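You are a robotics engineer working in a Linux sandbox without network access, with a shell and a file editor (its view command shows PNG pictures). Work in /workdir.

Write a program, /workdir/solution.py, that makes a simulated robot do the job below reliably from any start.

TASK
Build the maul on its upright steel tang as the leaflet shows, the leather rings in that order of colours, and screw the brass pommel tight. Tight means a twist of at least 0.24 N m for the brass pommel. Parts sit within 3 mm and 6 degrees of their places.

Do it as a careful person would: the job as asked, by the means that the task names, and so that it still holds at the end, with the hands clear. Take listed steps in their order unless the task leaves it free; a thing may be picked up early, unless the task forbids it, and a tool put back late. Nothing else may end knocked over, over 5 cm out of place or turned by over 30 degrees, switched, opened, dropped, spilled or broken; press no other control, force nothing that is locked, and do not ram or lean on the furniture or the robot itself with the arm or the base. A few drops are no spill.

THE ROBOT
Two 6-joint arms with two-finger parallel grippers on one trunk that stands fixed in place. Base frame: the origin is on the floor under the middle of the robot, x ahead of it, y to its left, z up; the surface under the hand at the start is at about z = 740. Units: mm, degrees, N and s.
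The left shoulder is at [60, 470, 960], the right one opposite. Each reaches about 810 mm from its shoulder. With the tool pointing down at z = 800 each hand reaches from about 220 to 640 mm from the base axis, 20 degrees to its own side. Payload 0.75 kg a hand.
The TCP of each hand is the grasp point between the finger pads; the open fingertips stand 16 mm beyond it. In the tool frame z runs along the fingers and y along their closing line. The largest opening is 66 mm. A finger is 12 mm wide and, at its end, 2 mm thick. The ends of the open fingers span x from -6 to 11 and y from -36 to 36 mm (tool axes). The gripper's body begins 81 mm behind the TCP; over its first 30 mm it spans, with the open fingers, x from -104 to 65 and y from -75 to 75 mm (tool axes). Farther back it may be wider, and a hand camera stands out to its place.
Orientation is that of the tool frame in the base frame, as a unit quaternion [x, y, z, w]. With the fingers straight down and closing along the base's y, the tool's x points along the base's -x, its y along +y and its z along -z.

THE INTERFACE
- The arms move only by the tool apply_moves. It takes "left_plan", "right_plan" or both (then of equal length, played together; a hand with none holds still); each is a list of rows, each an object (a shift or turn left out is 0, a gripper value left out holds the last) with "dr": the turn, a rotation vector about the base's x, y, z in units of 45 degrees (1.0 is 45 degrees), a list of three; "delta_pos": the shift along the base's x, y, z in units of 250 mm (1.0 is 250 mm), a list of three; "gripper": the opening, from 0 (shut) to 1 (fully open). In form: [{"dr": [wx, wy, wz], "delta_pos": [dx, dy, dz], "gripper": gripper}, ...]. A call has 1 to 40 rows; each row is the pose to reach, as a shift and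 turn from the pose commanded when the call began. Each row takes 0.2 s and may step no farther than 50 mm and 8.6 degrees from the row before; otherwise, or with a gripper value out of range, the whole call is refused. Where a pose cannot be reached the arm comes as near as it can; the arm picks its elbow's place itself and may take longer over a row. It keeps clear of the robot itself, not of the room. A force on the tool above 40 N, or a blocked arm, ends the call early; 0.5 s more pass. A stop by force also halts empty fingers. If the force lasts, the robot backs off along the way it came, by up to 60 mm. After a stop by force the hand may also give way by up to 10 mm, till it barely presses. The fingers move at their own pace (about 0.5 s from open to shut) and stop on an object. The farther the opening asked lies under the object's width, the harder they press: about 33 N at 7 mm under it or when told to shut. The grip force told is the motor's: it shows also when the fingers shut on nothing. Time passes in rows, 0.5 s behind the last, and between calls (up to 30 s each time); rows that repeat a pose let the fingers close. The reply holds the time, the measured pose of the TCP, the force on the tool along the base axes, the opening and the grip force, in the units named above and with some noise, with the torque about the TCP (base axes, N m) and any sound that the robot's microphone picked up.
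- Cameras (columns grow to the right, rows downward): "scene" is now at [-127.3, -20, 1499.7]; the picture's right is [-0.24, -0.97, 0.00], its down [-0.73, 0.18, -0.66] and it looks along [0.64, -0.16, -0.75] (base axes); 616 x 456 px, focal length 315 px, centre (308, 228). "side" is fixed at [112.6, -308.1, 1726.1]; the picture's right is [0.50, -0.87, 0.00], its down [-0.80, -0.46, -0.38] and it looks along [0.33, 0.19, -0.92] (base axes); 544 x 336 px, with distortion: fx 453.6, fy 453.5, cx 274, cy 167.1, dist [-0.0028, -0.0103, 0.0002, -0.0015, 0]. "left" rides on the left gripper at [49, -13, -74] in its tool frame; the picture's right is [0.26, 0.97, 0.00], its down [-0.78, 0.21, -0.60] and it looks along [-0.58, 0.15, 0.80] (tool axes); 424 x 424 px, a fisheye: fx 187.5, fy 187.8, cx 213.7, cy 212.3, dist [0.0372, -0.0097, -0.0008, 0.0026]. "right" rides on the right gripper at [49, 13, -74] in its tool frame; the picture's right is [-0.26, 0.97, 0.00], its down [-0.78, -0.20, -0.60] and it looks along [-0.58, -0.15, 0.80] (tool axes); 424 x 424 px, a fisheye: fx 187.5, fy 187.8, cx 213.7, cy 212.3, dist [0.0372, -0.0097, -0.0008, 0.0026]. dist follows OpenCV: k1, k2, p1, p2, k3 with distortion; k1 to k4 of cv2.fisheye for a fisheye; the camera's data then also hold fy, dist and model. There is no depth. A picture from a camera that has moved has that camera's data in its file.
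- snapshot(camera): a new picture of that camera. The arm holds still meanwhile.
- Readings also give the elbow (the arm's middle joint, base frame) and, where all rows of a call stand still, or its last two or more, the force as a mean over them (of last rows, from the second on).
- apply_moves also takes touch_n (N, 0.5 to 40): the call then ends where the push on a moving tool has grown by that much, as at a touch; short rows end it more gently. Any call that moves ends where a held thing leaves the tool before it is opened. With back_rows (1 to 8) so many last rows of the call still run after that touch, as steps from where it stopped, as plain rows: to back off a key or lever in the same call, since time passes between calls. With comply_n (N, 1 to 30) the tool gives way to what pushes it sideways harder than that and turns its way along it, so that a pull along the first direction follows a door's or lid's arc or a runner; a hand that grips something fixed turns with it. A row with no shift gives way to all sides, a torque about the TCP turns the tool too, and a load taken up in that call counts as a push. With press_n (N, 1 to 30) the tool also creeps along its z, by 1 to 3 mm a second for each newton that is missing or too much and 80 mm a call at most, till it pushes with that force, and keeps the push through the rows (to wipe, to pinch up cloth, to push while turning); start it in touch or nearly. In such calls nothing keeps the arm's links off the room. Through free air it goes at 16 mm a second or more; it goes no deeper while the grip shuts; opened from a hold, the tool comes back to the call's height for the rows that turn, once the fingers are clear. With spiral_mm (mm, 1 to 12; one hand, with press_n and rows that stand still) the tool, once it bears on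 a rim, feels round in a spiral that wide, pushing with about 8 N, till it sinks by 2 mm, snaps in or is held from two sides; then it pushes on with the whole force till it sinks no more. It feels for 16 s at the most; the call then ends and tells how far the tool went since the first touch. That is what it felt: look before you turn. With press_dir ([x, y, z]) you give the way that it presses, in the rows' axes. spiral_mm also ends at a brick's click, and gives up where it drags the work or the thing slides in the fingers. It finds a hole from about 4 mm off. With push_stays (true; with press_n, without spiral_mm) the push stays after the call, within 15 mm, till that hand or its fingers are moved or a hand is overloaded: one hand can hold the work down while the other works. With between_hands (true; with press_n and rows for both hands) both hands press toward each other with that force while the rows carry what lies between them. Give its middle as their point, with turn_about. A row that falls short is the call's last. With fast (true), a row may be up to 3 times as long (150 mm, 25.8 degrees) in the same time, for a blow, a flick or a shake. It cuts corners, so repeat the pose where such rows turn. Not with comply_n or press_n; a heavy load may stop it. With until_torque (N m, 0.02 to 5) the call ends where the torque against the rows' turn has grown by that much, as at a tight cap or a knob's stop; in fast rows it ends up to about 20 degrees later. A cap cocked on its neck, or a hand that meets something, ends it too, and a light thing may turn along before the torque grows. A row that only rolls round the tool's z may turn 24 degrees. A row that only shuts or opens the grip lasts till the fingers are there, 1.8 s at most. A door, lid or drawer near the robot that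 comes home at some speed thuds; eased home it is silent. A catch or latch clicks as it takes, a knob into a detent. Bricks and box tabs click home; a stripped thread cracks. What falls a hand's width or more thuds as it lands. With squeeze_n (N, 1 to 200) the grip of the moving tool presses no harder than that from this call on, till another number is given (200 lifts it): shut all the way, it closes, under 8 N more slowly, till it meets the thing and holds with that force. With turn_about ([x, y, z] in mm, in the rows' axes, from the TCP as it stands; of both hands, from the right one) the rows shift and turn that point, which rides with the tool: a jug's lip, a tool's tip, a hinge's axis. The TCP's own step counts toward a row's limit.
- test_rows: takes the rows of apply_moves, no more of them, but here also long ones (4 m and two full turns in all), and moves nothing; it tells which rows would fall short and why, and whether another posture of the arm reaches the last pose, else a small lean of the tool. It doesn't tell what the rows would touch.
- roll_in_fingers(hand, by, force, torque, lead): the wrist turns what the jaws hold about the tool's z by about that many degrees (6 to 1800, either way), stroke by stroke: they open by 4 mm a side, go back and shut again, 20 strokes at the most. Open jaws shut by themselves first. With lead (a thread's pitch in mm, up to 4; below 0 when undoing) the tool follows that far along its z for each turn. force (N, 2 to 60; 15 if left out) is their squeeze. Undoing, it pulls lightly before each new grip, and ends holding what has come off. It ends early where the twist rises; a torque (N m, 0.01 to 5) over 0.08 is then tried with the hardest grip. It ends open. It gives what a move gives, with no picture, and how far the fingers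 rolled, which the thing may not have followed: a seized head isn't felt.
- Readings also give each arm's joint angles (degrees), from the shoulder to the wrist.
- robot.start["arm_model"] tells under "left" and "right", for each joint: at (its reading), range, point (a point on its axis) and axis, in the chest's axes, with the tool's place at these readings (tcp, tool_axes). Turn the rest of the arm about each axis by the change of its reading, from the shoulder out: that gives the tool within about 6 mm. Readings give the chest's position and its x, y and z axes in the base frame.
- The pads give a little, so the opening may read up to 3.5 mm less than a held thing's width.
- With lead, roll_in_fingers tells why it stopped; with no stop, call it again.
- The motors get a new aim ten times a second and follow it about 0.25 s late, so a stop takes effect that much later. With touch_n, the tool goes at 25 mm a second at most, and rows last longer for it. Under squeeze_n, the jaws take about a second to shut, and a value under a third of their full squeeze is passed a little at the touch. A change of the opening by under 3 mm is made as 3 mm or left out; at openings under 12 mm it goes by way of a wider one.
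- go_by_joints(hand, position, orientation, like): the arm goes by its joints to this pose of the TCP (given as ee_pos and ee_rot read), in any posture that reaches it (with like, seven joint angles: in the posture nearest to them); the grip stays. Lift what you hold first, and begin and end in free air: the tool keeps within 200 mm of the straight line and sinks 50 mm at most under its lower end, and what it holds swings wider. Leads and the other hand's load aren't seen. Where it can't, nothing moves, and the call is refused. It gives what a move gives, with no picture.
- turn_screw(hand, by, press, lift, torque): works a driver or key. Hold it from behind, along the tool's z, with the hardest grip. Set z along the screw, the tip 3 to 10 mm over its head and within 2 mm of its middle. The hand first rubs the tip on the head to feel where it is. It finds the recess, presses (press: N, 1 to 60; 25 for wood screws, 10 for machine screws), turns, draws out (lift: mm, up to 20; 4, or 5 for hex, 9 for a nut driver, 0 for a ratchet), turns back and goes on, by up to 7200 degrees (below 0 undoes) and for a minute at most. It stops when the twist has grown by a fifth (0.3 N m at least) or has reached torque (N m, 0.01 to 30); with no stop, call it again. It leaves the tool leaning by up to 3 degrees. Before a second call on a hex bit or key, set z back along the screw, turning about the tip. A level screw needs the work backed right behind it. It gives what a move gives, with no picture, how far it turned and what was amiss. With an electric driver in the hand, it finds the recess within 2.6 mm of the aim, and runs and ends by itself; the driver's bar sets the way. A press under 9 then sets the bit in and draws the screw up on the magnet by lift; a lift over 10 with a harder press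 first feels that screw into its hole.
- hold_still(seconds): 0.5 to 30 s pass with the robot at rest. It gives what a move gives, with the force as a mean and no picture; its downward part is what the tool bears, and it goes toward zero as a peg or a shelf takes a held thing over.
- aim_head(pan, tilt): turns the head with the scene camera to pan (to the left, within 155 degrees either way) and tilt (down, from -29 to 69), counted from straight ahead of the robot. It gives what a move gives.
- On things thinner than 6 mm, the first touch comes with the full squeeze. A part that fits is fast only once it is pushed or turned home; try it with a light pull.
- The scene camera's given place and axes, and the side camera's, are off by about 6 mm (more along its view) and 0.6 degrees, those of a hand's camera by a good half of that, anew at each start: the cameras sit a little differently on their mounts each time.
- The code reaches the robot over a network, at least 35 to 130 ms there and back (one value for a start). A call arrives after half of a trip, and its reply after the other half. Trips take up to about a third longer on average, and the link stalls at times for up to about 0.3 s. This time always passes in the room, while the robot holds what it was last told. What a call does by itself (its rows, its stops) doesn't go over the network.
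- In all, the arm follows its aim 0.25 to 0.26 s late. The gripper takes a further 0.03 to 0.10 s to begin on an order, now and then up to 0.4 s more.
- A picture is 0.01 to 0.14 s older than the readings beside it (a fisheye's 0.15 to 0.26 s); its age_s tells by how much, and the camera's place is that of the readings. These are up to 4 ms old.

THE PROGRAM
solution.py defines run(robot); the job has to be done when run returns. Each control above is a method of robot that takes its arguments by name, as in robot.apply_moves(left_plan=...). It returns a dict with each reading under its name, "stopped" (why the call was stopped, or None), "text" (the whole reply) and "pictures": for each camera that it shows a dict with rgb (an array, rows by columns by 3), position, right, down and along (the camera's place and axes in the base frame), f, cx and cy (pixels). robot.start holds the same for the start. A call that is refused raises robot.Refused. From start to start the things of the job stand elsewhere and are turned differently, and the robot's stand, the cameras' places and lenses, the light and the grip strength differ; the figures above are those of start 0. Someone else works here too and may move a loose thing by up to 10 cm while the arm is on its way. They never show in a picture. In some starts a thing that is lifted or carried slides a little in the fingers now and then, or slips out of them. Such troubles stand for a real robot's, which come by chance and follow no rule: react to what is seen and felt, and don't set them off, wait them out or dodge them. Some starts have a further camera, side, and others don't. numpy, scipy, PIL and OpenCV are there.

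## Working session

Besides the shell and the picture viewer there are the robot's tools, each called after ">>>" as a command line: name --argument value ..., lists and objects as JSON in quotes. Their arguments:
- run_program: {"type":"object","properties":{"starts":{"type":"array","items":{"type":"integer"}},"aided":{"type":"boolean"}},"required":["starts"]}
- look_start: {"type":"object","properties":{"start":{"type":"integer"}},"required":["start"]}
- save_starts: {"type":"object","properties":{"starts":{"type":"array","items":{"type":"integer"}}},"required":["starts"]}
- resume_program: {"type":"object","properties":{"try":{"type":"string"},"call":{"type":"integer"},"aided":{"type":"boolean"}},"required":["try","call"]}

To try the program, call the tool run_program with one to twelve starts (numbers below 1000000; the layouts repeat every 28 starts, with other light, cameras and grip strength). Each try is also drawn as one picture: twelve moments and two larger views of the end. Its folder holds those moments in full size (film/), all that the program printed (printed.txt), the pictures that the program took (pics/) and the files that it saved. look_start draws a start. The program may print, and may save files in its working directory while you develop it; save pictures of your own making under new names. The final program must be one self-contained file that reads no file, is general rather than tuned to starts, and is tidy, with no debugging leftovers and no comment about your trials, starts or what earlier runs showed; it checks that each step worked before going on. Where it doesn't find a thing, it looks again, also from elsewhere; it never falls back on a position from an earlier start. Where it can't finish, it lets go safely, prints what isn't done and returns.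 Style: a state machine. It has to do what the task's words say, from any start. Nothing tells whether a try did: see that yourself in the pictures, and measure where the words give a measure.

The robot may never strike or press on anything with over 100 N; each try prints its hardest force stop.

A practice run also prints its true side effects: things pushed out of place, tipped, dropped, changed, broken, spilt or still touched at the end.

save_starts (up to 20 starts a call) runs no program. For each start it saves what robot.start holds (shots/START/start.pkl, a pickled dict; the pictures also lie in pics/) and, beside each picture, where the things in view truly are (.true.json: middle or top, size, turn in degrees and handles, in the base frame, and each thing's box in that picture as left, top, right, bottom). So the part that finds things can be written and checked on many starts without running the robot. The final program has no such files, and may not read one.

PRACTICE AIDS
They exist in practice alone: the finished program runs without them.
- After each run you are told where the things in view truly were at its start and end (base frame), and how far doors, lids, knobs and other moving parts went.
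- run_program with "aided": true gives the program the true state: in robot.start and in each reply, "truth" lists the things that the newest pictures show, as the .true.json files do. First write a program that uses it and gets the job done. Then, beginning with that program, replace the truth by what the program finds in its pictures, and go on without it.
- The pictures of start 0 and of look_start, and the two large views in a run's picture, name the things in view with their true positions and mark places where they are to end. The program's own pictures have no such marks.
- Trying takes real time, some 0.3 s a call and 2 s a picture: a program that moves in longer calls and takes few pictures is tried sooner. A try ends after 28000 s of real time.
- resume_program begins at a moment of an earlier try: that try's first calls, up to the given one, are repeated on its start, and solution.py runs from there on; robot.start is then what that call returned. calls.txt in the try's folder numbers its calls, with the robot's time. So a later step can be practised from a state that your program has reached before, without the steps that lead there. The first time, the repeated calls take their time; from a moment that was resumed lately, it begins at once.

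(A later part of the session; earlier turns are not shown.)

```bash
cd /workdir; cat src/c_view.py src/d_parts.py
```

```text
# ---------------------------------------------------------------- pictures

FINGERTIP = np.array([[-7.1, 0, -11], [-2.35, 0, 16], [8.7, -0.9, 16], [14.3, 14.5, -14.2]])
FINGER_HULL = np.vstack([FINGERTIP, [[-16, 0, -62], [19, 30, -42], [19, 55, -45], [19, 55, -70],
                                     [15, 0, -70]]])


class View:
    """A picture with its camera's pose and lens."""

    def __init__(self, picture):
        self.rgb = picture["rgb"].astype(np.float32)
        left, _, right = np.linalg.svd(np.array([picture[k] for k in ("right", "down", "along")]).T)
        self.pose = pose_of(left @ right, picture["position"])
        self.focal = np.array([picture["f"], picture.get("fy", picture["f"])])
        self.middle = np.array([picture["cx"], picture["cy"]])
        self.fisheye = picture["dist"] if picture.get("model") == "fisheye" else None
        self.free = np.zeros(self.rgb.shape[:2], np.float32)
        self.free[2:-2, 2:-2] = 1
        if self.fisheye is not None:
            rows, columns = np.indices(self.free.shape)
            self.free[np.hypot(columns - self.middle[0], rows - self.middle[1]) > 205] = 0
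        green = self.rgb[::3, ::3][is_green(self.rgb[::3, ::3])]
        self.mat_colour = np.median(green, 0) if len(green) > 20 else np.array([68.0, 100, 82])

    @property
    def eye(self):
        return self.pose[:3, 3]

    def stretch(self, angle):
        return 1 + sum(k * angle ** (2 * n + 2) for n, k in enumerate(self.fisheye))

    def project(self, points, pose=None):
        pose = self.pose if pose is None else pose
        local = (points - pose[..., None, :3, 3]) @ pose[..., :3, :3]
        if self.fisheye is None:
            return self.middle + self.focal * local[..., :2] / np.maximum(local[..., 2:], 1e-3)
        angle = np.arctan2(length(local[..., :2]), local[..., 2])[..., None]
        return self.middle + self.focal * unit(local[..., :2]) * angle * self.stretch(angle)

    def rays(self, pixels):
        flat = (pixels - self.middle) / self.focal
        radius = length(flat)[..., None]
        angle = np.arctan(radius)
        for _ in range(0 if self.fisheye is None else 6):
            angle = radius / self.stretch(angle)
        return np.concatenate([unit(flat) * np.sin(angle), np.cos(angle)], -1) @ self.pose[:3, :3].T

    def on_level(self, pixels, z):
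        rays = self.rays(pixels)
        return self.eye + rays * (z - self.eye[2]) / np.minimum(rays[..., 2:], -1e-3)

    def sample(self, pixels, image=None):
        image = self.rgb if image is None else image
        count = pixels.size // 2
        table = np.zeros((count + 512 - count % 512, 2), np.float32)
        table[:count] = pixels.reshape(-1, 2)
        values = cv2.remap(image, table.reshape(-1, 512, 2), None, cv2.INTER_LINEAR)
        return values.reshape((-1,) + image.shape[2:])[:count].reshape(pixels.shape[:-1] + image.shape[2:])

    def hide(self, points, border=3):
        """Marks the picture of the hull of some points as not to be used."""
        ends = grid(range(len(points)), range(len(points)), (0, 0.25, 0.5))
        first, second = points[ends[:, 0].astype(int)], points[ends[:, 1].astype(int)]
        pixels = self.project(first + (second - first) * ends[:, 2:])
        hull = cv2.convexHull(np.clip(pixels, -999, 1999).astype(np.int32))
        cv2.fillConvexPoly(self.free, hull, 0)
        cv2.polylines(self.free, [hull], True, 0, 2 * border)

    def across(self, outline, reach):
        """Pixels every half pixel on lines that cross an outline from the inside out."""
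        pixels = self.project(outline.points)
        along = unit(self.project(outline.points + 0.5 * outline.along) - pixels)
        normal = along[:, ::-1] * [1, -1]
        normal *= np.sign(np.sum((pixels - self.project(outline.inside)) * normal, 1))[:, None]
        return pixels[:, None] + np.arange(-reach, reach + 0.01, 0.5)[:, None] * normal[:, None], normal


@dataclass
class Outline:
    """Points on a thing's edge, the edge's direction there, and points on its inner side."""
    points: np.ndarray
    along: np.ndarray
    inside: np.ndarray

    @staticmethod
    def line(start, end, inward, spacing, margin=0.0):
        count = max(2, int(length(end - start) / spacing))
        share = margin + (1 - 2 * margin) * (np.arange(count) + 0.5) / count
        points = start + np.outer(share, end - start)
        return Outline(points, np.tile(unit(end - start), (count, 1)), points + inward)

    @staticmethod
    def joined(outlines):
        return Outline(*(np.concatenate([getattr(o, name) for o in outlines])
                         for name in ("points", "along", "inside")))


def greenness(rgb):
    return (rgb[..., 1] - rgb[..., 0]) / (rgb[..., 1] + rgb[..., 0] + 20)


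def is_green(rgb):
    return (greenness(rgb) > 0.09) & (rgb[..., 1] > 0.95 * rgb[..., 2])


def profiles(view, outline, reach):
    """Colours across an outline, with their pixels and whether those are free to be used."""
    pixels, normal = view.across(outline, reach)
    sideways = normal[:, None, ::-1] * [1, -1]
    colours = sum(view.sample(pixels + k * sideways) for k in (-1, 0, 1)) / 3
    return pixels, normal, colours, view.sample(pixels, view.free) > 0.99


def step_place(pixels, normal, colours, first, width, grey_weight):
    """Where in a window of each profile the colour is half way between its two ends."""
    rows = np.arange(len(first))
    window = colours[rows[:, None], first[:, None] + np.arange(width)]
    inner, outer = window[:, :2].mean(1), window[:, -2:].mean(1)
    change = outer - inner
    probe = change - (1 - grey_weight) * change.mean(1, keepdims=True)
    share = rotate(window - inner[:, None], probe) / np.maximum(np.sum(change * probe, 1), 1e-6)[:, None]
    return pixels[rows, first] + normal * 0.5 * (np.sum(1 - np.clip(share, 0, 1), 1) - 0.5)[:, None]


def mat_edges(view, outline, reach):
    """Finds where the mat's green, on the inner side of an outline, ends."""
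    pixels, normal, colours, free = profiles(view, outline, reach + 3)
    green, level = is_green(colours), greenness(colours)
    likely = green[:, :-12] & ~green[:, 12:] & free[:, :-12] & free[:, 12:]
    strength = np.where(likely, level[:, 4:-8] - level[:, 8:-4], 0)
    return step_place(pixels, normal, colours, strength.argmax(1), 13, 0.2), normal, strength.max(1) > 0.06


def board_outline(eye):
    """The mat's rim, and those top edges of the block that show against the mat."""
    lines = []
    for outward in (X, Y, -X, -Y):
        along = np.cross(Z, outward)
        half = np.r_[MAT_HIGH - MAT_LOW, 0] / 2
        middle = np.r_[(MAT_HIGH + MAT_LOW) / 2, MAT_Z] + outward * half
        lines.append(Outline.line(middle - along * half, middle + along * half, -5 * outward, 8))
        if eye @ outward < BLOCK_HALF:
            middle, half = BLOCK_Z * Z + BLOCK_HALF * outward, BLOCK_HALF * along
            lines.append(Outline.line(middle - half, middle + half, 5 * outward, 6))
    return Outline.joined(lines)


def on_mat(points, margin=0.0):
    return np.all((points[..., :2] > MAT_LOW + margin) & (points[..., :2] < MAT_HIGH - margin), -1)


def refine(misfit, x, prior, scale):
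    """Robust Gauss-Newton steps on misfits in pixels; prior is the information about x = 0."""
    for _ in range(3):
        errors, jacobian = slopes(misfit, x)
        weighted = jacobian.T / (1 + (errors / scale) ** 2) / 0.6 ** 2
        information = weighted @ jacobian
        x = x - np.linalg.solve(information + prior, weighted @ errors + prior @ x)
    return x, information, errors


def rough_turn(view, hand, mount):
    """The turn of the hand under which the green of the picture covers the mat best."""
    pixels = grid(range(4, view.free.shape[1], 8), range(4, view.free.shape[0], 8))
    pixels = pixels[view.sample(pixels, view.free) > 0.99]
    green, rays = is_green(view.sample(pixels)), view.rays(pixels) @ view.pose[:3, :3]
    best = np.zeros(3)
    for step, count in ((3.0, 4), (1.0, 2)):
        turns = best + step * grid(*[range(-count, count + 1)] * 3)
        scores = []
        for pose in twisted(hand, np.c_[turns, 0 * turns]) @ mount:
            down = rays @ pose[:3, :3].T
            spots = pose[:3, 3] + down * (MAT_Z - pose[2, 3]) / np.minimum(down[:, 2:], -1e-3)
            scores.append(np.sum((on_mat(spots) & (np.abs(spots[:, :2]).max(1) > BLOCK_HALF)) == green))
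        best = turns[np.argmax(np.array(scores) - 0.05 * length(turns) ** 2)]
    return np.r_[best, 0, 0, 0]


def register(view, hand, mount, doubt):
    """Corrects the pose of a camera's carrier by the board's edges in the picture.

    Returns the twist and the information about it that the picture gave.
    """
    lost = np.trace(doubt[:3, :3]) > 4
    view.pose = hand @ mount
    twist = rough_turn(view, hand, mount) if lost else np.zeros(6)
    for reach in (9, 7, 5, 3, 2, 2) if lost else (6, 3, 2):
        view.pose = twisted(hand, twist) @ mount
        outline = board_outline(view.eye)
        edges, normal, found = mat_edges(view, outline, reach)
        points, edges, normal = outline.points[found], edges[found], normal[found]
        twist, information, errors = refine(
            lambda x: np.sum((view.project(points, twisted(hand, x) @ mount) - edges) * normal, -1),
            twist, np.linalg.inv(doubt), reach / 5)
    view.fit = (points, edges, errors)
    if len(errors) < 12 or np.median(np.abs(errors)) > 0.5:
        twist, information = np.zeros(6), np.zeros((6, 6))
    view.pose = twisted(hand, twist) @ mount
    return twist, information


def find_board(view):
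    """The board's frame in the base frame, from a picture that shows the whole mat."""
    green = cv2.morphologyEx(is_green(cv2.blur(view.rgb, (2, 2))).astype(np.uint8), cv2.MORPH_OPEN,
                             np.ones((3, 3)))
    count, labels, stats, _ = cv2.connectedComponentsWithStats(green)
    for label in np.argsort(-stats[1:, cv2.CC_STAT_AREA])[:3] + 1:
        spots = view.on_level(np.argwhere(labels == label)[:, ::-1], MAT_Z)[:, :2]
        middle, size, yaw = cv2.minAreaRect(spots.astype(np.float32))
        if np.allclose(sorted(size), MAT_HIGH - MAT_LOW, atol=35):
            matrix = about(Z, (yaw + 90 * (size[0] > size[1]) + 90) % 180 - 90)
            return pose_of(matrix, np.r_[middle, 0] - matrix @ np.r_[(MAT_LOW + MAT_HIGH) / 2, 0])
    return None


def finger_points(points, opening):
    """Points of one finger, given from its pad, on both fingers in the tool's frame."""
    finger = points + opening / 2 * Y
    return finger, finger * [1, -1, 1]


def fit_mount(view, mount, opening):
    """Corrects the camera's place on the hand by the dark fingertips in a picture."""
    outline = Outline.joined([
        Outline.line(tip[k], tip[k + 1], 0.3 * (tip.mean(0) - (tip[k] + tip[k + 1]) / 2), 2, margin)
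        for tip in finger_points(FINGERTIP, opening) for k, margin in enumerate((0.1, 0.2, 0.1))])
    shift = np.zeros(3)
    for reach in (16, 10, 5, 3, 2):
        view.pose = shifted(mount, shift)
        pixels, normal, colours, _ = profiles(view, outline, reach + 2)
        light = np.log(colours.max(-1) + 8)
        strength = light[:, 8:] - light[:, :-8]
        found = strength.max(1) > 0.35
        edges = step_place(pixels, normal, colours, strength.argmax(1), 9, 1.0)[found]
        shift, _, errors = refine(
            lambda x: np.sum((view.project(outline.points[found], shifted(mount, x)) - edges)
                             * normal[found], -1), shift, np.eye(3) / 9, reach / 5)
    if len(errors) < 25 or np.median(np.abs(errors)) > 0.6:
        raise Trouble("the fingertips do not show clearly")
    return shifted(mount, shift)


# ---------------------------------------------------------------- seeing the parts

# Colours as logarithms relative to the mat's: least and most light, redness, blueness, spread.
COLOURS = {
    "mat": (-0.8, 0.3, 0.0, 0.0, 0.06),
    "table": (-1.2, -0.45, 0.66, -0.08, 0.06),
    "wood": (-0.2, 0.45, 0.66, -0.29, 0.07),
    "black": (-3.0, -0.8, 0.35, 0.11, 0.12),
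    "brown": (-1.5, -0.4, 0.86, -0.15, 0.10),
    "red": (-1.6, -0.5, 1.5, 0.15, 0.22),
    "white": (0.1, 1.2, 0.41, 0.06, 0.09),
    "brass": (-0.7, 0.9, 0.64, -0.8, 0.22),
    "blue": (-1.3, -0.3, 0.07, 0.6, 0.15),
    "green": (-0.8, -0.1, -0.11, -0.14, 0.06),
}
CELL = 3.0
PLAN_X, PLAN_Y = np.arange(-290, 200, CELL), np.arange(-480, 480, CELL)


def tones(view, rgb):
    """Light, redness and blueness of colours, relative to the mat in the same picture."""
    logs = np.log((rgb + 3) / (view.mat_colour + 3))
    return np.stack([logs[..., 1], logs[..., 0] - logs[..., 1], logs[..., 2] - logs[..., 1]], -1)


def likeness(tone, colour):
    darkest, lightest, redness, blueness, spread = COLOURS[colour]
    light = tone[..., 0]
    spread = spread ** 2 + (0.02 * np.exp(-light)) ** 2
    misfit = ((tone[..., 1] - redness) ** 2 + (tone[..., 2] - blueness) ** 2) / spread
    return 1 / (1 + ((misfit + (light - np.clip(light, darkest, lightest)) ** 2 / 0.015) / 4) ** 2)


def share_of(tone, colour):
    """How sure it is that tones are of this colour and no other."""
    return likeness(tone, colour) / (sum(likeness(tone, other) for other in COLOURS) + 0.02)


def disc_mean(plan, inner, outer):
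    span = CELL * np.arange(-int(outer / CELL), int(outer / CELL) + 1)
    radius = np.hypot(span[:, None], span)
    kernel = ((radius >= inner) & (radius <= outer)).astype(np.float32)
    return cv2.filter2D(plan, -1, kernel / kernel.sum(), borderType=cv2.BORDER_CONSTANT)


def plan_of(view, z, images):
    """Pictures laid out on a level, each times a weight for how well that shows, and the weight."""
    spots = grid(PLAN_X, PLAN_Y, [z])
    pixels = view.project(spots).reshape(len(PLAN_X), len(PLAN_Y), 2)
    distance = length(spots - view.eye).reshape(pixels.shape[:2])
    weight = view.sample(pixels, view.free) * (view.focal[0] / distance) ** 2 * (
        np.maximum(view.eye[2] - z, 0) / distance) ** 2
    return [(view.sample(pixels, image) * weight).astype(np.float32) for image in images], weight.astype(np.float32)


def spot_parts(views):
    """Rough places of the loose parts, from blobs of their colours; and how well each place shows."""
    names = list(RINGS) + ["brass"]
    sums, weights, tall = 0, 1e-9, np.zeros((2, len(PLAN_X), len(PLAN_Y)), np.float32)
    for view in views:
        tone = tones(view, cv2.GaussianBlur(view.rgb, (0, 0), 0.7))
        likes = {colour: likeness(tone, colour) for colour in COLOURS}
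        total = sum(likes.values()) + 0.02
        shares = [likes[name] / total for name in names]
        plans, weight = plan_of(view, MAT_Z + 8, shares)
        sums, weights = sums + np.array(plans), weights + weight
        for z in (MAT_Z + 10, MAT_Z + 30, MAT_Z + 50):
            (plan,), weight = plan_of(view, z, [shares[names.index("white")]])
            tall += disc_mean(plan, 0, 25), disc_mean(weight, 0, 25)
    seen = disc_mean(weights, 0, 13)
    scores = {HEAD: tall[0] / (tall[1] + 0.03) * (PLAN_X[:, None] < MAT_HIGH[0] + 10)}
    for name, plan in zip(names, sums):
        around = disc_mean(plan, 26, 34) / (disc_mean(weights, 26, 34) + 0.003)
        scores[RINGS.get(name, POMMEL)] = disc_mean(plan, 0, 14) / (seen + 0.003) - 1.5 * around
    return scores, seen


def part_outline(view, part, spacing=3.0):
    """The part's silhouette, a point every few pixels."""
    surface = part.surface()
    pixels = view.project(surface)
    ring = cv2.convexHull(pixels.astype(np.float32), returnPoints=False)[:, 0]
    ring = np.r_[ring, ring[0]]
    along = np.r_[0, np.cumsum(length(np.diff(pixels[ring], axis=0)))]
    at = np.linspace(0, along[-1], int(np.clip(along[-1] / spacing, 12, 70)), endpoint=False)

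    def points(where):
        return np.stack([np.interp(where % along[-1], along, c) for c in surface[ring].T], 1)

    return Outline(points(at), unit(points(at + 1) - points(at - 1)), np.tile(part.centre, (len(at), 1)))


def part_edges(view, outline, colour, reach):
    """Finds where a colour on the inner side of an outline ends."""
    pixels, normal, colours, free = profiles(view, outline, reach + 2.5)
    tone = tones(view, colours)
    like = likeness(tone, colour)
    change = length((tone[:, 8:-2] - tone[:, 2:-8]) * [0.5, 1, 1])
    strength = (change / (change + 0.25) * np.maximum(like[:, :-10], like[:, 1:-9])
                * (1 - 0.7 * like[:, 10:]) * (free[:, :-10] & free[:, 10:]))
    edges = step_place(pixels, normal, colours, strength.argmax(1), 11, 0.5)
    return edges, normal, strength.max(1) > 0.06, free[:, free.shape[1] // 2]


def fit_part(views, part, spread, reaches):
    """Fits a part's silhouette to pictures; spread is the covariance of its twist.

    Returns the part and the share of its silhouette that the pictures bear out.
    """
    home = pose_of(np.eye(3), part.centre)
    twist = np.zeros(6)
    for reach in reaches:
        motion = twisted(home, twist) @ inverse(home)
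        matches, usable = [], 0
        for view in views:
            outline = part_outline(view, part.moved(motion))
            span = max(2, round(reach * view.focal[0] / length(part.centre - view.eye)))
            edges, normal, found, free = part_edges(view, outline, part.kind.colour, span)
            matches.append((view, carry(inverse(motion), outline.points[found]) - part.centre,
                            edges[found], normal[found], span))
            usable += free.sum()

        def misfit(x):
            return np.concatenate([
                np.sum((view.project(carry(twisted(home, x)[:, None], points)) - edges) * normal, -1)
                for view, points, edges, normal, _ in matches], -1)

        scale = np.concatenate([np.full(len(match[1]), match[4] / 4) for match in matches])
        twist, _, errors = refine(misfit, twist, np.linalg.inv(spread), scale)
    fit_part.last = (matches, errors)
    return part.moved(twisted(home, twist) @ inverse(home)), np.sum(np.exp(-errors ** 2)) / max(usable, 10)
```

```bash
cd /workdir; cat src/e_bench.py src/dev.py src/x2.py
```

```text
# ---------------------------------------------------------------- the workplace

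TANG = Part(Kind("tang", "steel", TANG_RADIUS, TANG_TOP - MAT_Z), (TANG_TOP + MAT_Z) / 2 * Z, Z)


class Bench:
    """What is known of the workplace, and both arms in it."""

    def __init__(self, robot):
        self.robot = robot
        self.arms = [Arm(robot, side) for side in ("left", "right")]
        self.board = np.eye(4)
        self.loose, self.stack = [], []
        self.random = np.random.default_rng(0)

    def other(self, arm):
        return self.arms[arm is self.arms[0]]

    def clearance(self, arm, q, opening=None, ignore=()):
        """How far each of the arm's balls stays from everything else."""
        centres, radii = arm.balls(q, opening)
        x, y, z = np.moveaxis(centres, -1, 0)
        leaflet = np.maximum.reduce([0.94 * (138 - x) + 0.34 * (z - TABLE_Z), np.abs(y) - 310, z - 1005])
        mat = np.maximum(centres[..., :2] - MAT_HIGH, MAT_LOW - centres[..., :2])
        distances = [z - TABLE_Z, leaflet, box_distance(np.concatenate([mat, z[..., None] - MAT_Z], -1)),
                     box_distance(np.abs(centres) - [BLOCK_HALF, BLOCK_HALF, SEAT_Z])]
        distances += [part.distance(centres) for part in [TANG] + self.loose + self.stack if part not in ignore]
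        other = self.other(arm)
        distances += [length(centres - centre) - radius - 15
                      for centre, radius in zip(*other.balls(other.q))]
        return np.min(distances, 0) - radii

    def route(self, arm, goal, margin=25.0):
        """A clear path of the joints to the goal, through up to two postures on the way."""
        ends = self.clearance(arm, np.array([arm.q, goal]))
        share = np.linspace(0, 1, 16)[1:, None]

        def legs(postures):
            return np.concatenate([a[:, None] + (b - a)[:, None] * share
                                   for a, b in zip(postures, postures[1:])], 1)

        for stops, spread in ((0, 0), (1, 8), (2, 8), (1, 20), (2, 20), (2, 35)):
            count = 40 if stops else 1
            between = [arm.q + (goal - arm.q) * self.random.uniform(k / stops, (k + 1) / stops, (count, 1))
                       + spread * (self.random.normal(size=(count, 6)) * [1, 1, 1, 0.5, 1, 0] - [0, 1.2, 0.3, 0, 0, 0])
                       for k in range(stops)]
            postures = [np.tile(arm.q, (count, 1)), *(np.clip(q, JOINT_LOW, JOINT_HIGH) for q in between),
                        np.tile(goal, (count, 1))]
            paths = legs(postures)
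            centres = arm.balls(paths)[0]
            needed = np.minimum(margin, np.minimum(ends[0] - 2 + 0.2 * length(centres - arm.balls(arm.q)[0]),
                                                   ends[1] - 2 + 0.2 * length(centres - arm.balls(goal)[0])))
            clear = np.all(self.clearance(arm, paths) > needed, (1, 2))
            if clear.any():
                effort = length(np.diff(centres[:, :, 0], axis=1)).sum(1)
                return paths[np.argmin(np.where(clear, effort, np.inf))]
        raise Trouble("there is no clear way for the %s arm" % arm.side)

    def travel(self, arm, goal):
        """Takes the arm round all obstacles to the given joint angles."""
        arm.correction = np.zeros(6)
        if not arm.follow(self.route(arm, goal)):
            raise Trouble("the %s arm was stopped on its way" % arm.side)

    @staticmethod
    def rest_posture(arm):
        return backward(pose_of(attitude(0, 10), [250, 0, 130])) + [-10 * arm.mirror[0], 0, 0, 0, 0, 0]

    def park(self, arm):
        if np.abs(arm.q - self.rest_posture(arm)).max() > 5:
            self.travel(arm, self.rest_posture(arm))

    def snapshot(self, camera):
        return View(self.robot.snapshot(camera=camera)["pictures"][camera])

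    def look(self, arm):
        """A registered picture from the hand, which also corrects where the hand is believed to be."""
        view = self.snapshot(arm.side)
        view.pose = arm.mount
        for hull in finger_points(FINGER_HULL, arm.opening):
            view.hide(hull, 3 if arm.mount_known else 14)
        hand = arm.model.pose(arm.q)
        twist, information = register(view, hand, arm.mount, arm.model.doubt(arm.q))
        hand = twisted(hand, twist)
        if information.any() and not arm.held:
            arm.model.learn(arm.q, hand, information)
        arm.correction = twist_to(hand, arm.model.pose(arm.q))
        view.information = information
        return view




# ================= development harness =================
import pickle, time, traceback, sys
np.set_printoptions(precision=1, suppress=True, linewidth=220)
LOG = []
def note(tag, **kw): LOG.append(('note', tag, kw))
class Proxy:
    def __init__(s, robot): s._r = robot; s.start = robot.start; s.Refused = robot.Refused; s.truth = robot.start.get('truth'); s.n = 0
    def __getattr__(s, name):
        def call(**kw):
            r = getattr(s._r, name)(**kw); s.n += 1
            small = {k: v for k, v in r.items() if k != 'pictures'}
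            small['pictures'] = {c: {k: (cv2.imencode('.png', v)[1] if k == 'rgb' else v) for k, v in p.items()} for c, p in (r.get('pictures') or {}).items()}
            LOG.append((name, kw, small))
            if r.get('truth'): s.truth = r['truth']
            if name != 'snapshot':
                extra = [l for l in r['text'].split('\n') if l and not l.startswith(('left', 'right', 'time', 'chest', 'head'))]
                if extra or r.get('stopped'): print('   >> call', s.n, name, r.get('stopped'), extra)
            return r
        return call
def spy(cls, name, after):
    f = getattr(cls, name)
    def g(self, *a, **k):
        r = f(self, *a, **k); after(self, r, *a, **k); return r
    setattr(cls, name, g)
spy(Arm, 'follow', lambda s, r, *a, **k: note('follow', side=s.side, last=s.last, aim=s.aim.copy(), q=s.q.copy(), held=s.held and s.held.kind.name, force=s.force, torque=s.torque))
spy(Bench, 'look', lambda s, v, arm, *a, **k: note('look', side=arm.side, q=arm.q.copy(), pose=v.pose.copy(), mount=arm.mount.copy(), info=v.information, corr=arm.correction.copy(), opening=arm.opening, board=s.board, shoulder=arm.model.shoulder, errors=arm.model.errors.copy(), held=arm.held and arm.held.kind.name, n=len(v.fit[2]), med=np.median(abs(v.fit[2])) if len(v.fit[2]) else 9))
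_run = run
def run(robot):
    p = Proxy(robot); t = time.process_time()
    try: _run(p)
    except Exception: print(traceback.format_exc()[-900:])
    finally:
        print('calls', p.n, 'cpu %.0f' % (time.process_time() - t))
        pickle.dump((robot.start, LOG), open('log.pkl', 'wb'))
def setup(robot):
    b=Bench(robot)
    for arm in b.arms:
        arm.mount_known=False
        up=shifted(arm.pose,(max(1080-arm.pose[2,3],5))*Z)
        arm.glide(up,30,free=False)
        arm.follow(np.linspace(arm.q,b.rest_posture(arm),20),free=False)
        arm.jump(b.rest_posture(arm))
    robot.aim_head(pan=0,tilt=45)
    view=b.snapshot('scene')
    b.board=find_board(view)
    for arm in b.arms: arm.model.shoulder=inverse(b.board)@arm.model.shoulder
    tw,info=register(view,inverse(b.board)@view.pose,np.eye(4),np.diag([1.,1,1,400,400,400]))
    note('scene',pose=view.pose,board=b.board)
    for arm in b.arms:
        s=-arm.mirror[0]
        views=[]; raw=[]
        for x,y,z,yaw,tilt in ((-160,200,1030,-20,5),(-120,120,1060,-50,15),(-100,260,980,-60,10),(-200,260,920,0,10),(-200,120,930,-35,40),(-120,80,1020,-30,50)):
            T=pose_of(attitude(yaw*s,tilt),[x,y*s,z]); q=arm.joints(T)
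            while q[2]<35:
                T=shifted(T,10*unit((arm.model.shoulder[:3,3]-T[:3,3])*[1,1,0])); q=arm.joints(T)
            if joint_room(q)<0: continue
            b.travel(arm,q)
            v=b.look(arm); views.append((arm.q.copy(),v))
            if len(views)==3:
                v=View(robot.start['pictures'][arm.side]); v.rgb=np.median([w.rgb for _,w in views],0).astype(np.float32)
                old=arm.mount; arm.mount=fit_mount(v,arm.mount,arm.opening); arm.mount_known=True
                arm.model.sightings=[(q,T@old@inverse(arm.mount),W) for q,T,W in arm.model.sightings]
        b.park(arm)
    return b
def true_parts(robot):
    robot.snapshot(camera='scene'); tr=[t for t in robot.truth if 'spare' not in t['name']]
    tang=np.array([t['centre'] for t in robot.start['truth'] if t['name']=='maul tang'][0])*[1,1,0]; robot.tang=tang
    tr+=[dict(name='spare',centre=tang+[-25,y,758],tilt=0) for y in (130,-130)]
    names='black brown brown white red white brown black'.split(); out=[]
    for t in tr:
        n=t['name']; k={'maul head':HEAD,'brass collar':COLLAR,'brass pommel':POMMEL}.get(n)
        if 'leather' in n: k=RINGS[names.pop(0)]
        if 'spare' in n: k=RINGS['green' if t['centre'][1]>tang[1] else 'blue']
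        if k: p=np.array(t['centre'])-tang; out.append(Part(k,p,about(Y,t['tilt']*np.sign(p[0]))@Z))
    return out
def tell(robot,name,near):
    L=[t for t in robot.truth if name in t['name']]
    if not L: return None
    t=min(L,key=lambda t:length(np.array(t['centre'])-robot.tang-near)); return np.array(t['centre'])-robot.tang,t['tilt'],t['yaw']
def grasp_geo(kind):
    return (np.array([3,0,2.]),17.) if kind is HEAD else (np.array([3.5,0,12]),8.5-kind.height/2)
def hand_at(kind,centre,yaw,tilt):
    G,dz=grasp_geo(kind); R=attitude(yaw,tilt); return pose_of(R,centre+dz*Z-rotate(R,G))
def plan(b,arm,part,insert=True):
    k=part.kind; C=grid(range(-180,180,6),range(10,60,5) if k is not HEAD else (50,55,60))
    T=hand_at(k,part.centre,C[:,0],C[:,1]); q=np.stack([arm.joints(shifted(T,h*Z)) for h in (0,20,45)],1)
    room=joint_room(q).min(1); op=min(66,2*k.radius+14)
    cl=b.clearance(arm,q,op,ignore=[part]); clf=b.clearance(arm,q[:,1:],op,ignore=[part])
    ok=(room>0)&(cl[...,FINGERS:].min((1,2))>10)&(cl[...,[1,2,3,4,6,7,8,9]].min((1,2))>1)
    ins=np.zeros(len(C)); 
    if insert:
        z0=SEAT_Z+sum(p.kind.height for p in b.stack)+k.height/2
        qi=np.stack([arm.joints(hand_at(k,z*Z,C[:,0],C[:,1])) for z in np.linspace(z0,TANG_TOP+10+k.height/2,4)],1); ri=joint_room(qi).min(1)
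        ri=np.minimum(ri,4*b.clearance(arm,qi,op,ignore=b.stack)[...,FINGERS:].min((1,2))+20)
        best={t:max(np.flatnonzero(C[:,1]==t),key=lambda i:ri[i]) for t in set(C[:,1])}
        ins=np.array([ri[best[t]] for t in C[:,1]]); ok&=ins>0
    if not ok.any(): return None
    i=np.argmax(np.where(ok,np.minimum(room,20)+np.minimum(ins,20)-0.2*abs(C[:,1]-35),-99))
    return C[i,0],C[i,1],(C[best[C[i,1]],0] if insert else None)
def pick(b,arm,part,yaw,tilt):
    k=part.kind; T=hand_at(k,part.centre,yaw,tilt)
    arm.grip(min(66,2*k.radius+14)); b.travel(arm,arm.joints(shifted(T,45*Z)))
    b.look(arm); note('pre',kind=k.name,centre=part.centre)
    arm.glide(shifted(T,14*Z)); arm.settle(shifted(T,10*Z),1,4); b.look(arm)
    arm.glide(T,6); ok=arm.settle(T,1,.8,4); e=twist_to(arm.pose,T)[3:]
    arm.grip(0); b.loose.remove(part)
    arm.held=Part(k,carry(inverse(arm.pose),part.centre),arm.pose[:3,:3].T@Z)
    w=arm.opening; arm.glide(shifted(T,45*Z)); b.look(arm)
    print(k.name,arm.side,'y,t',yaw,tilt,'err',e,'w',w,arm.opening,arm.reply[arm.side+'_finger_force'],'exp',carry(arm.pose,arm.held.centre),'true',tell(b.robot,k.name.split()[-1],part.centre+45*Z))
def hold_at(arm,centre,yaw,tilt):
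    R=attitude(yaw,tilt); return pose_of(R,centre-R@arm.held.centre)
def watch(b,arm):
    d=-arm.model.shoulder[:3,3]; az=np.degrees(np.arctan2(d[1],d[0]))
    for dist in range(190,330,10):
        R=attitude(az,30); T=pose_of(R,TANG_TOP*Z-dist*heading(az)+.5*dist*Z-R@arm.mount[:3,3]); q=arm.joints(T)
        if joint_room(q)>3: return b.travel(arm,q)
def put(b,arm,yaw,tilt,off):
    k=arm.held.kind; o=b.other(arm); at=lambda z,off=0: hold_at(arm,(z+k.height/2)*Z+off*heading(yaw),yaw,tilt); nm=k.name.split()[-1]
    zz=lambda: carry(arm.pose,arm.held.centre)-k.height/2*Z
    b.travel(arm,arm.joints(at(TANG_TOP+22)))
    arm.settle(at(TANG_TOP+12),1.5,4); b.look(arm); watch(b,o); arm.settle(at(TANG_TOP+8,off),.5,3); b.look(arm); b.look(o); note('hover',kind=k.name)
    print(' hover',zz(),tell(b.robot,nm,960*Z))
    arm.settle(at(TANG_TOP+4,off),.5,1.5)
    for dz in (-4,-12,-22):
        arm.glide(at(TANG_TOP+dz,off),3,free=False); print(' ',dz,zz(),arm.force,end='')
    print()
    b.look(arm); b.look(o)
    if k is POMMEL: return
    if zz()[2]>TANG_TOP-12:
        print(' blocked',tell(b.robot,nm,960*Z))
        r=b.robot.apply_moves(**{arm.side+'_plan':[{}]*3},press_n=5,spiral_mm=6,press_dir=[0,0,-1]); arm.read(r); print(' spiral',zz()); arm.aim=arm.q.copy()
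    top=SEAT_Z+sum(p.kind.height for p in b.stack)
    arm.glide(at(top+15),10,free=False); print(' ',zz(),arm.force,end='')
    arm.glide(at(top+1),4,free=False); print(' ',zz(),arm.force,end='')
    arm.glide(at(top-4),4,free=False); print(' ',zz(),arm.force)
    arm.grip(min(66,2*k.radius+16)); arm.held=None
    b.stack.append(Part(k,(top+k.height/2)*Z,Z))
    arm.glide(shifted(arm.pose,-(k.radius+30)*heading(yaw)+20*Z),free=False); b.look(arm); print(' ->',tell(b.robot,nm,top*Z))
    b.park(o)
def relay(b,part,builder):
    arm=b.other(builder); b.park(builder); y,t,_=plan(b,arm,part,False); pick(b,arm,part,y,t); k=part.kind
    C=grid(range(-160,60,20),range(-200,201,20),range(-180,180,15)); P=np.c_[C[:,:2],np.full(len(C),MAT_Z+k.height/2)]
    free=np.min([length(P[:,:2]-p.centre[:2])-p.kind.radius for p in b.loose]+[abs(P[:,:2]).max(1)-60],0)
    T=hold_at.__call__(arm,P,C[:,2],t) if 0 else pose_of(attitude(C[:,2],t),P-rotate(attitude(C[:,2],t),arm.held.centre))
    q=arm.joints(T); ok=(free>k.radius+22)&(joint_room(q)>5)&(joint_room(arm.joints(shifted(T,45*Z)))>5)
    I=np.flatnonzero(ok); I=I[b.clearance(arm,q[I])[:,FINGERS:-7].min(1)>12]
    i=I[np.argmin(abs(length(P[I,:2]-builder.model.shoulder[:2,3])-560))]; T=T[i]
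    b.travel(arm,arm.joints(shifted(T,45*Z))); b.look(arm); arm.glide(shifted(T,8*Z)); arm.settle(shifted(T,5*Z),2,2); arm.glide(shifted(T,-1*Z),3,free=False)
    part.centre=carry(arm.pose,arm.held.centre); part.centre[2]=P[i,2]
    arm.grip(min(66,2*k.radius+14)); arm.held=None; arm.glide(shifted(T,45*Z)); b.loose.append(part); b.look(arm)
    print(' relay',part.centre,tell(b.robot,k.name.split()[-1],part.centre)); part.centre=tell(b.robot,k.name.split()[-1],part.centre)[0]; b.park(arm)
def run(robot):
    b=setup(robot); b.loose=true_parts(robot)
    arm=min(b.arms,key=lambda a:length(a.model.shoulder[:2,3]))
    order=sorted([p for p in b.loose if p.kind.colour not in('blue','green')],key=lambda p:(p.kind is not HEAD)+(p.kind is not HEAD and p.kind is not COLLAR)+(p.kind is POMMEL))
    for part,off in zip(order,(0,0,0,1,-1,2,-2,3,-3,0,0)):
        if plan(b,arm,part) is None: relay(b,part,arm)
        y,t,y2=plan(b,arm,part); pick(b,arm,part,y,t); put(b,arm,y2,t,off)
```

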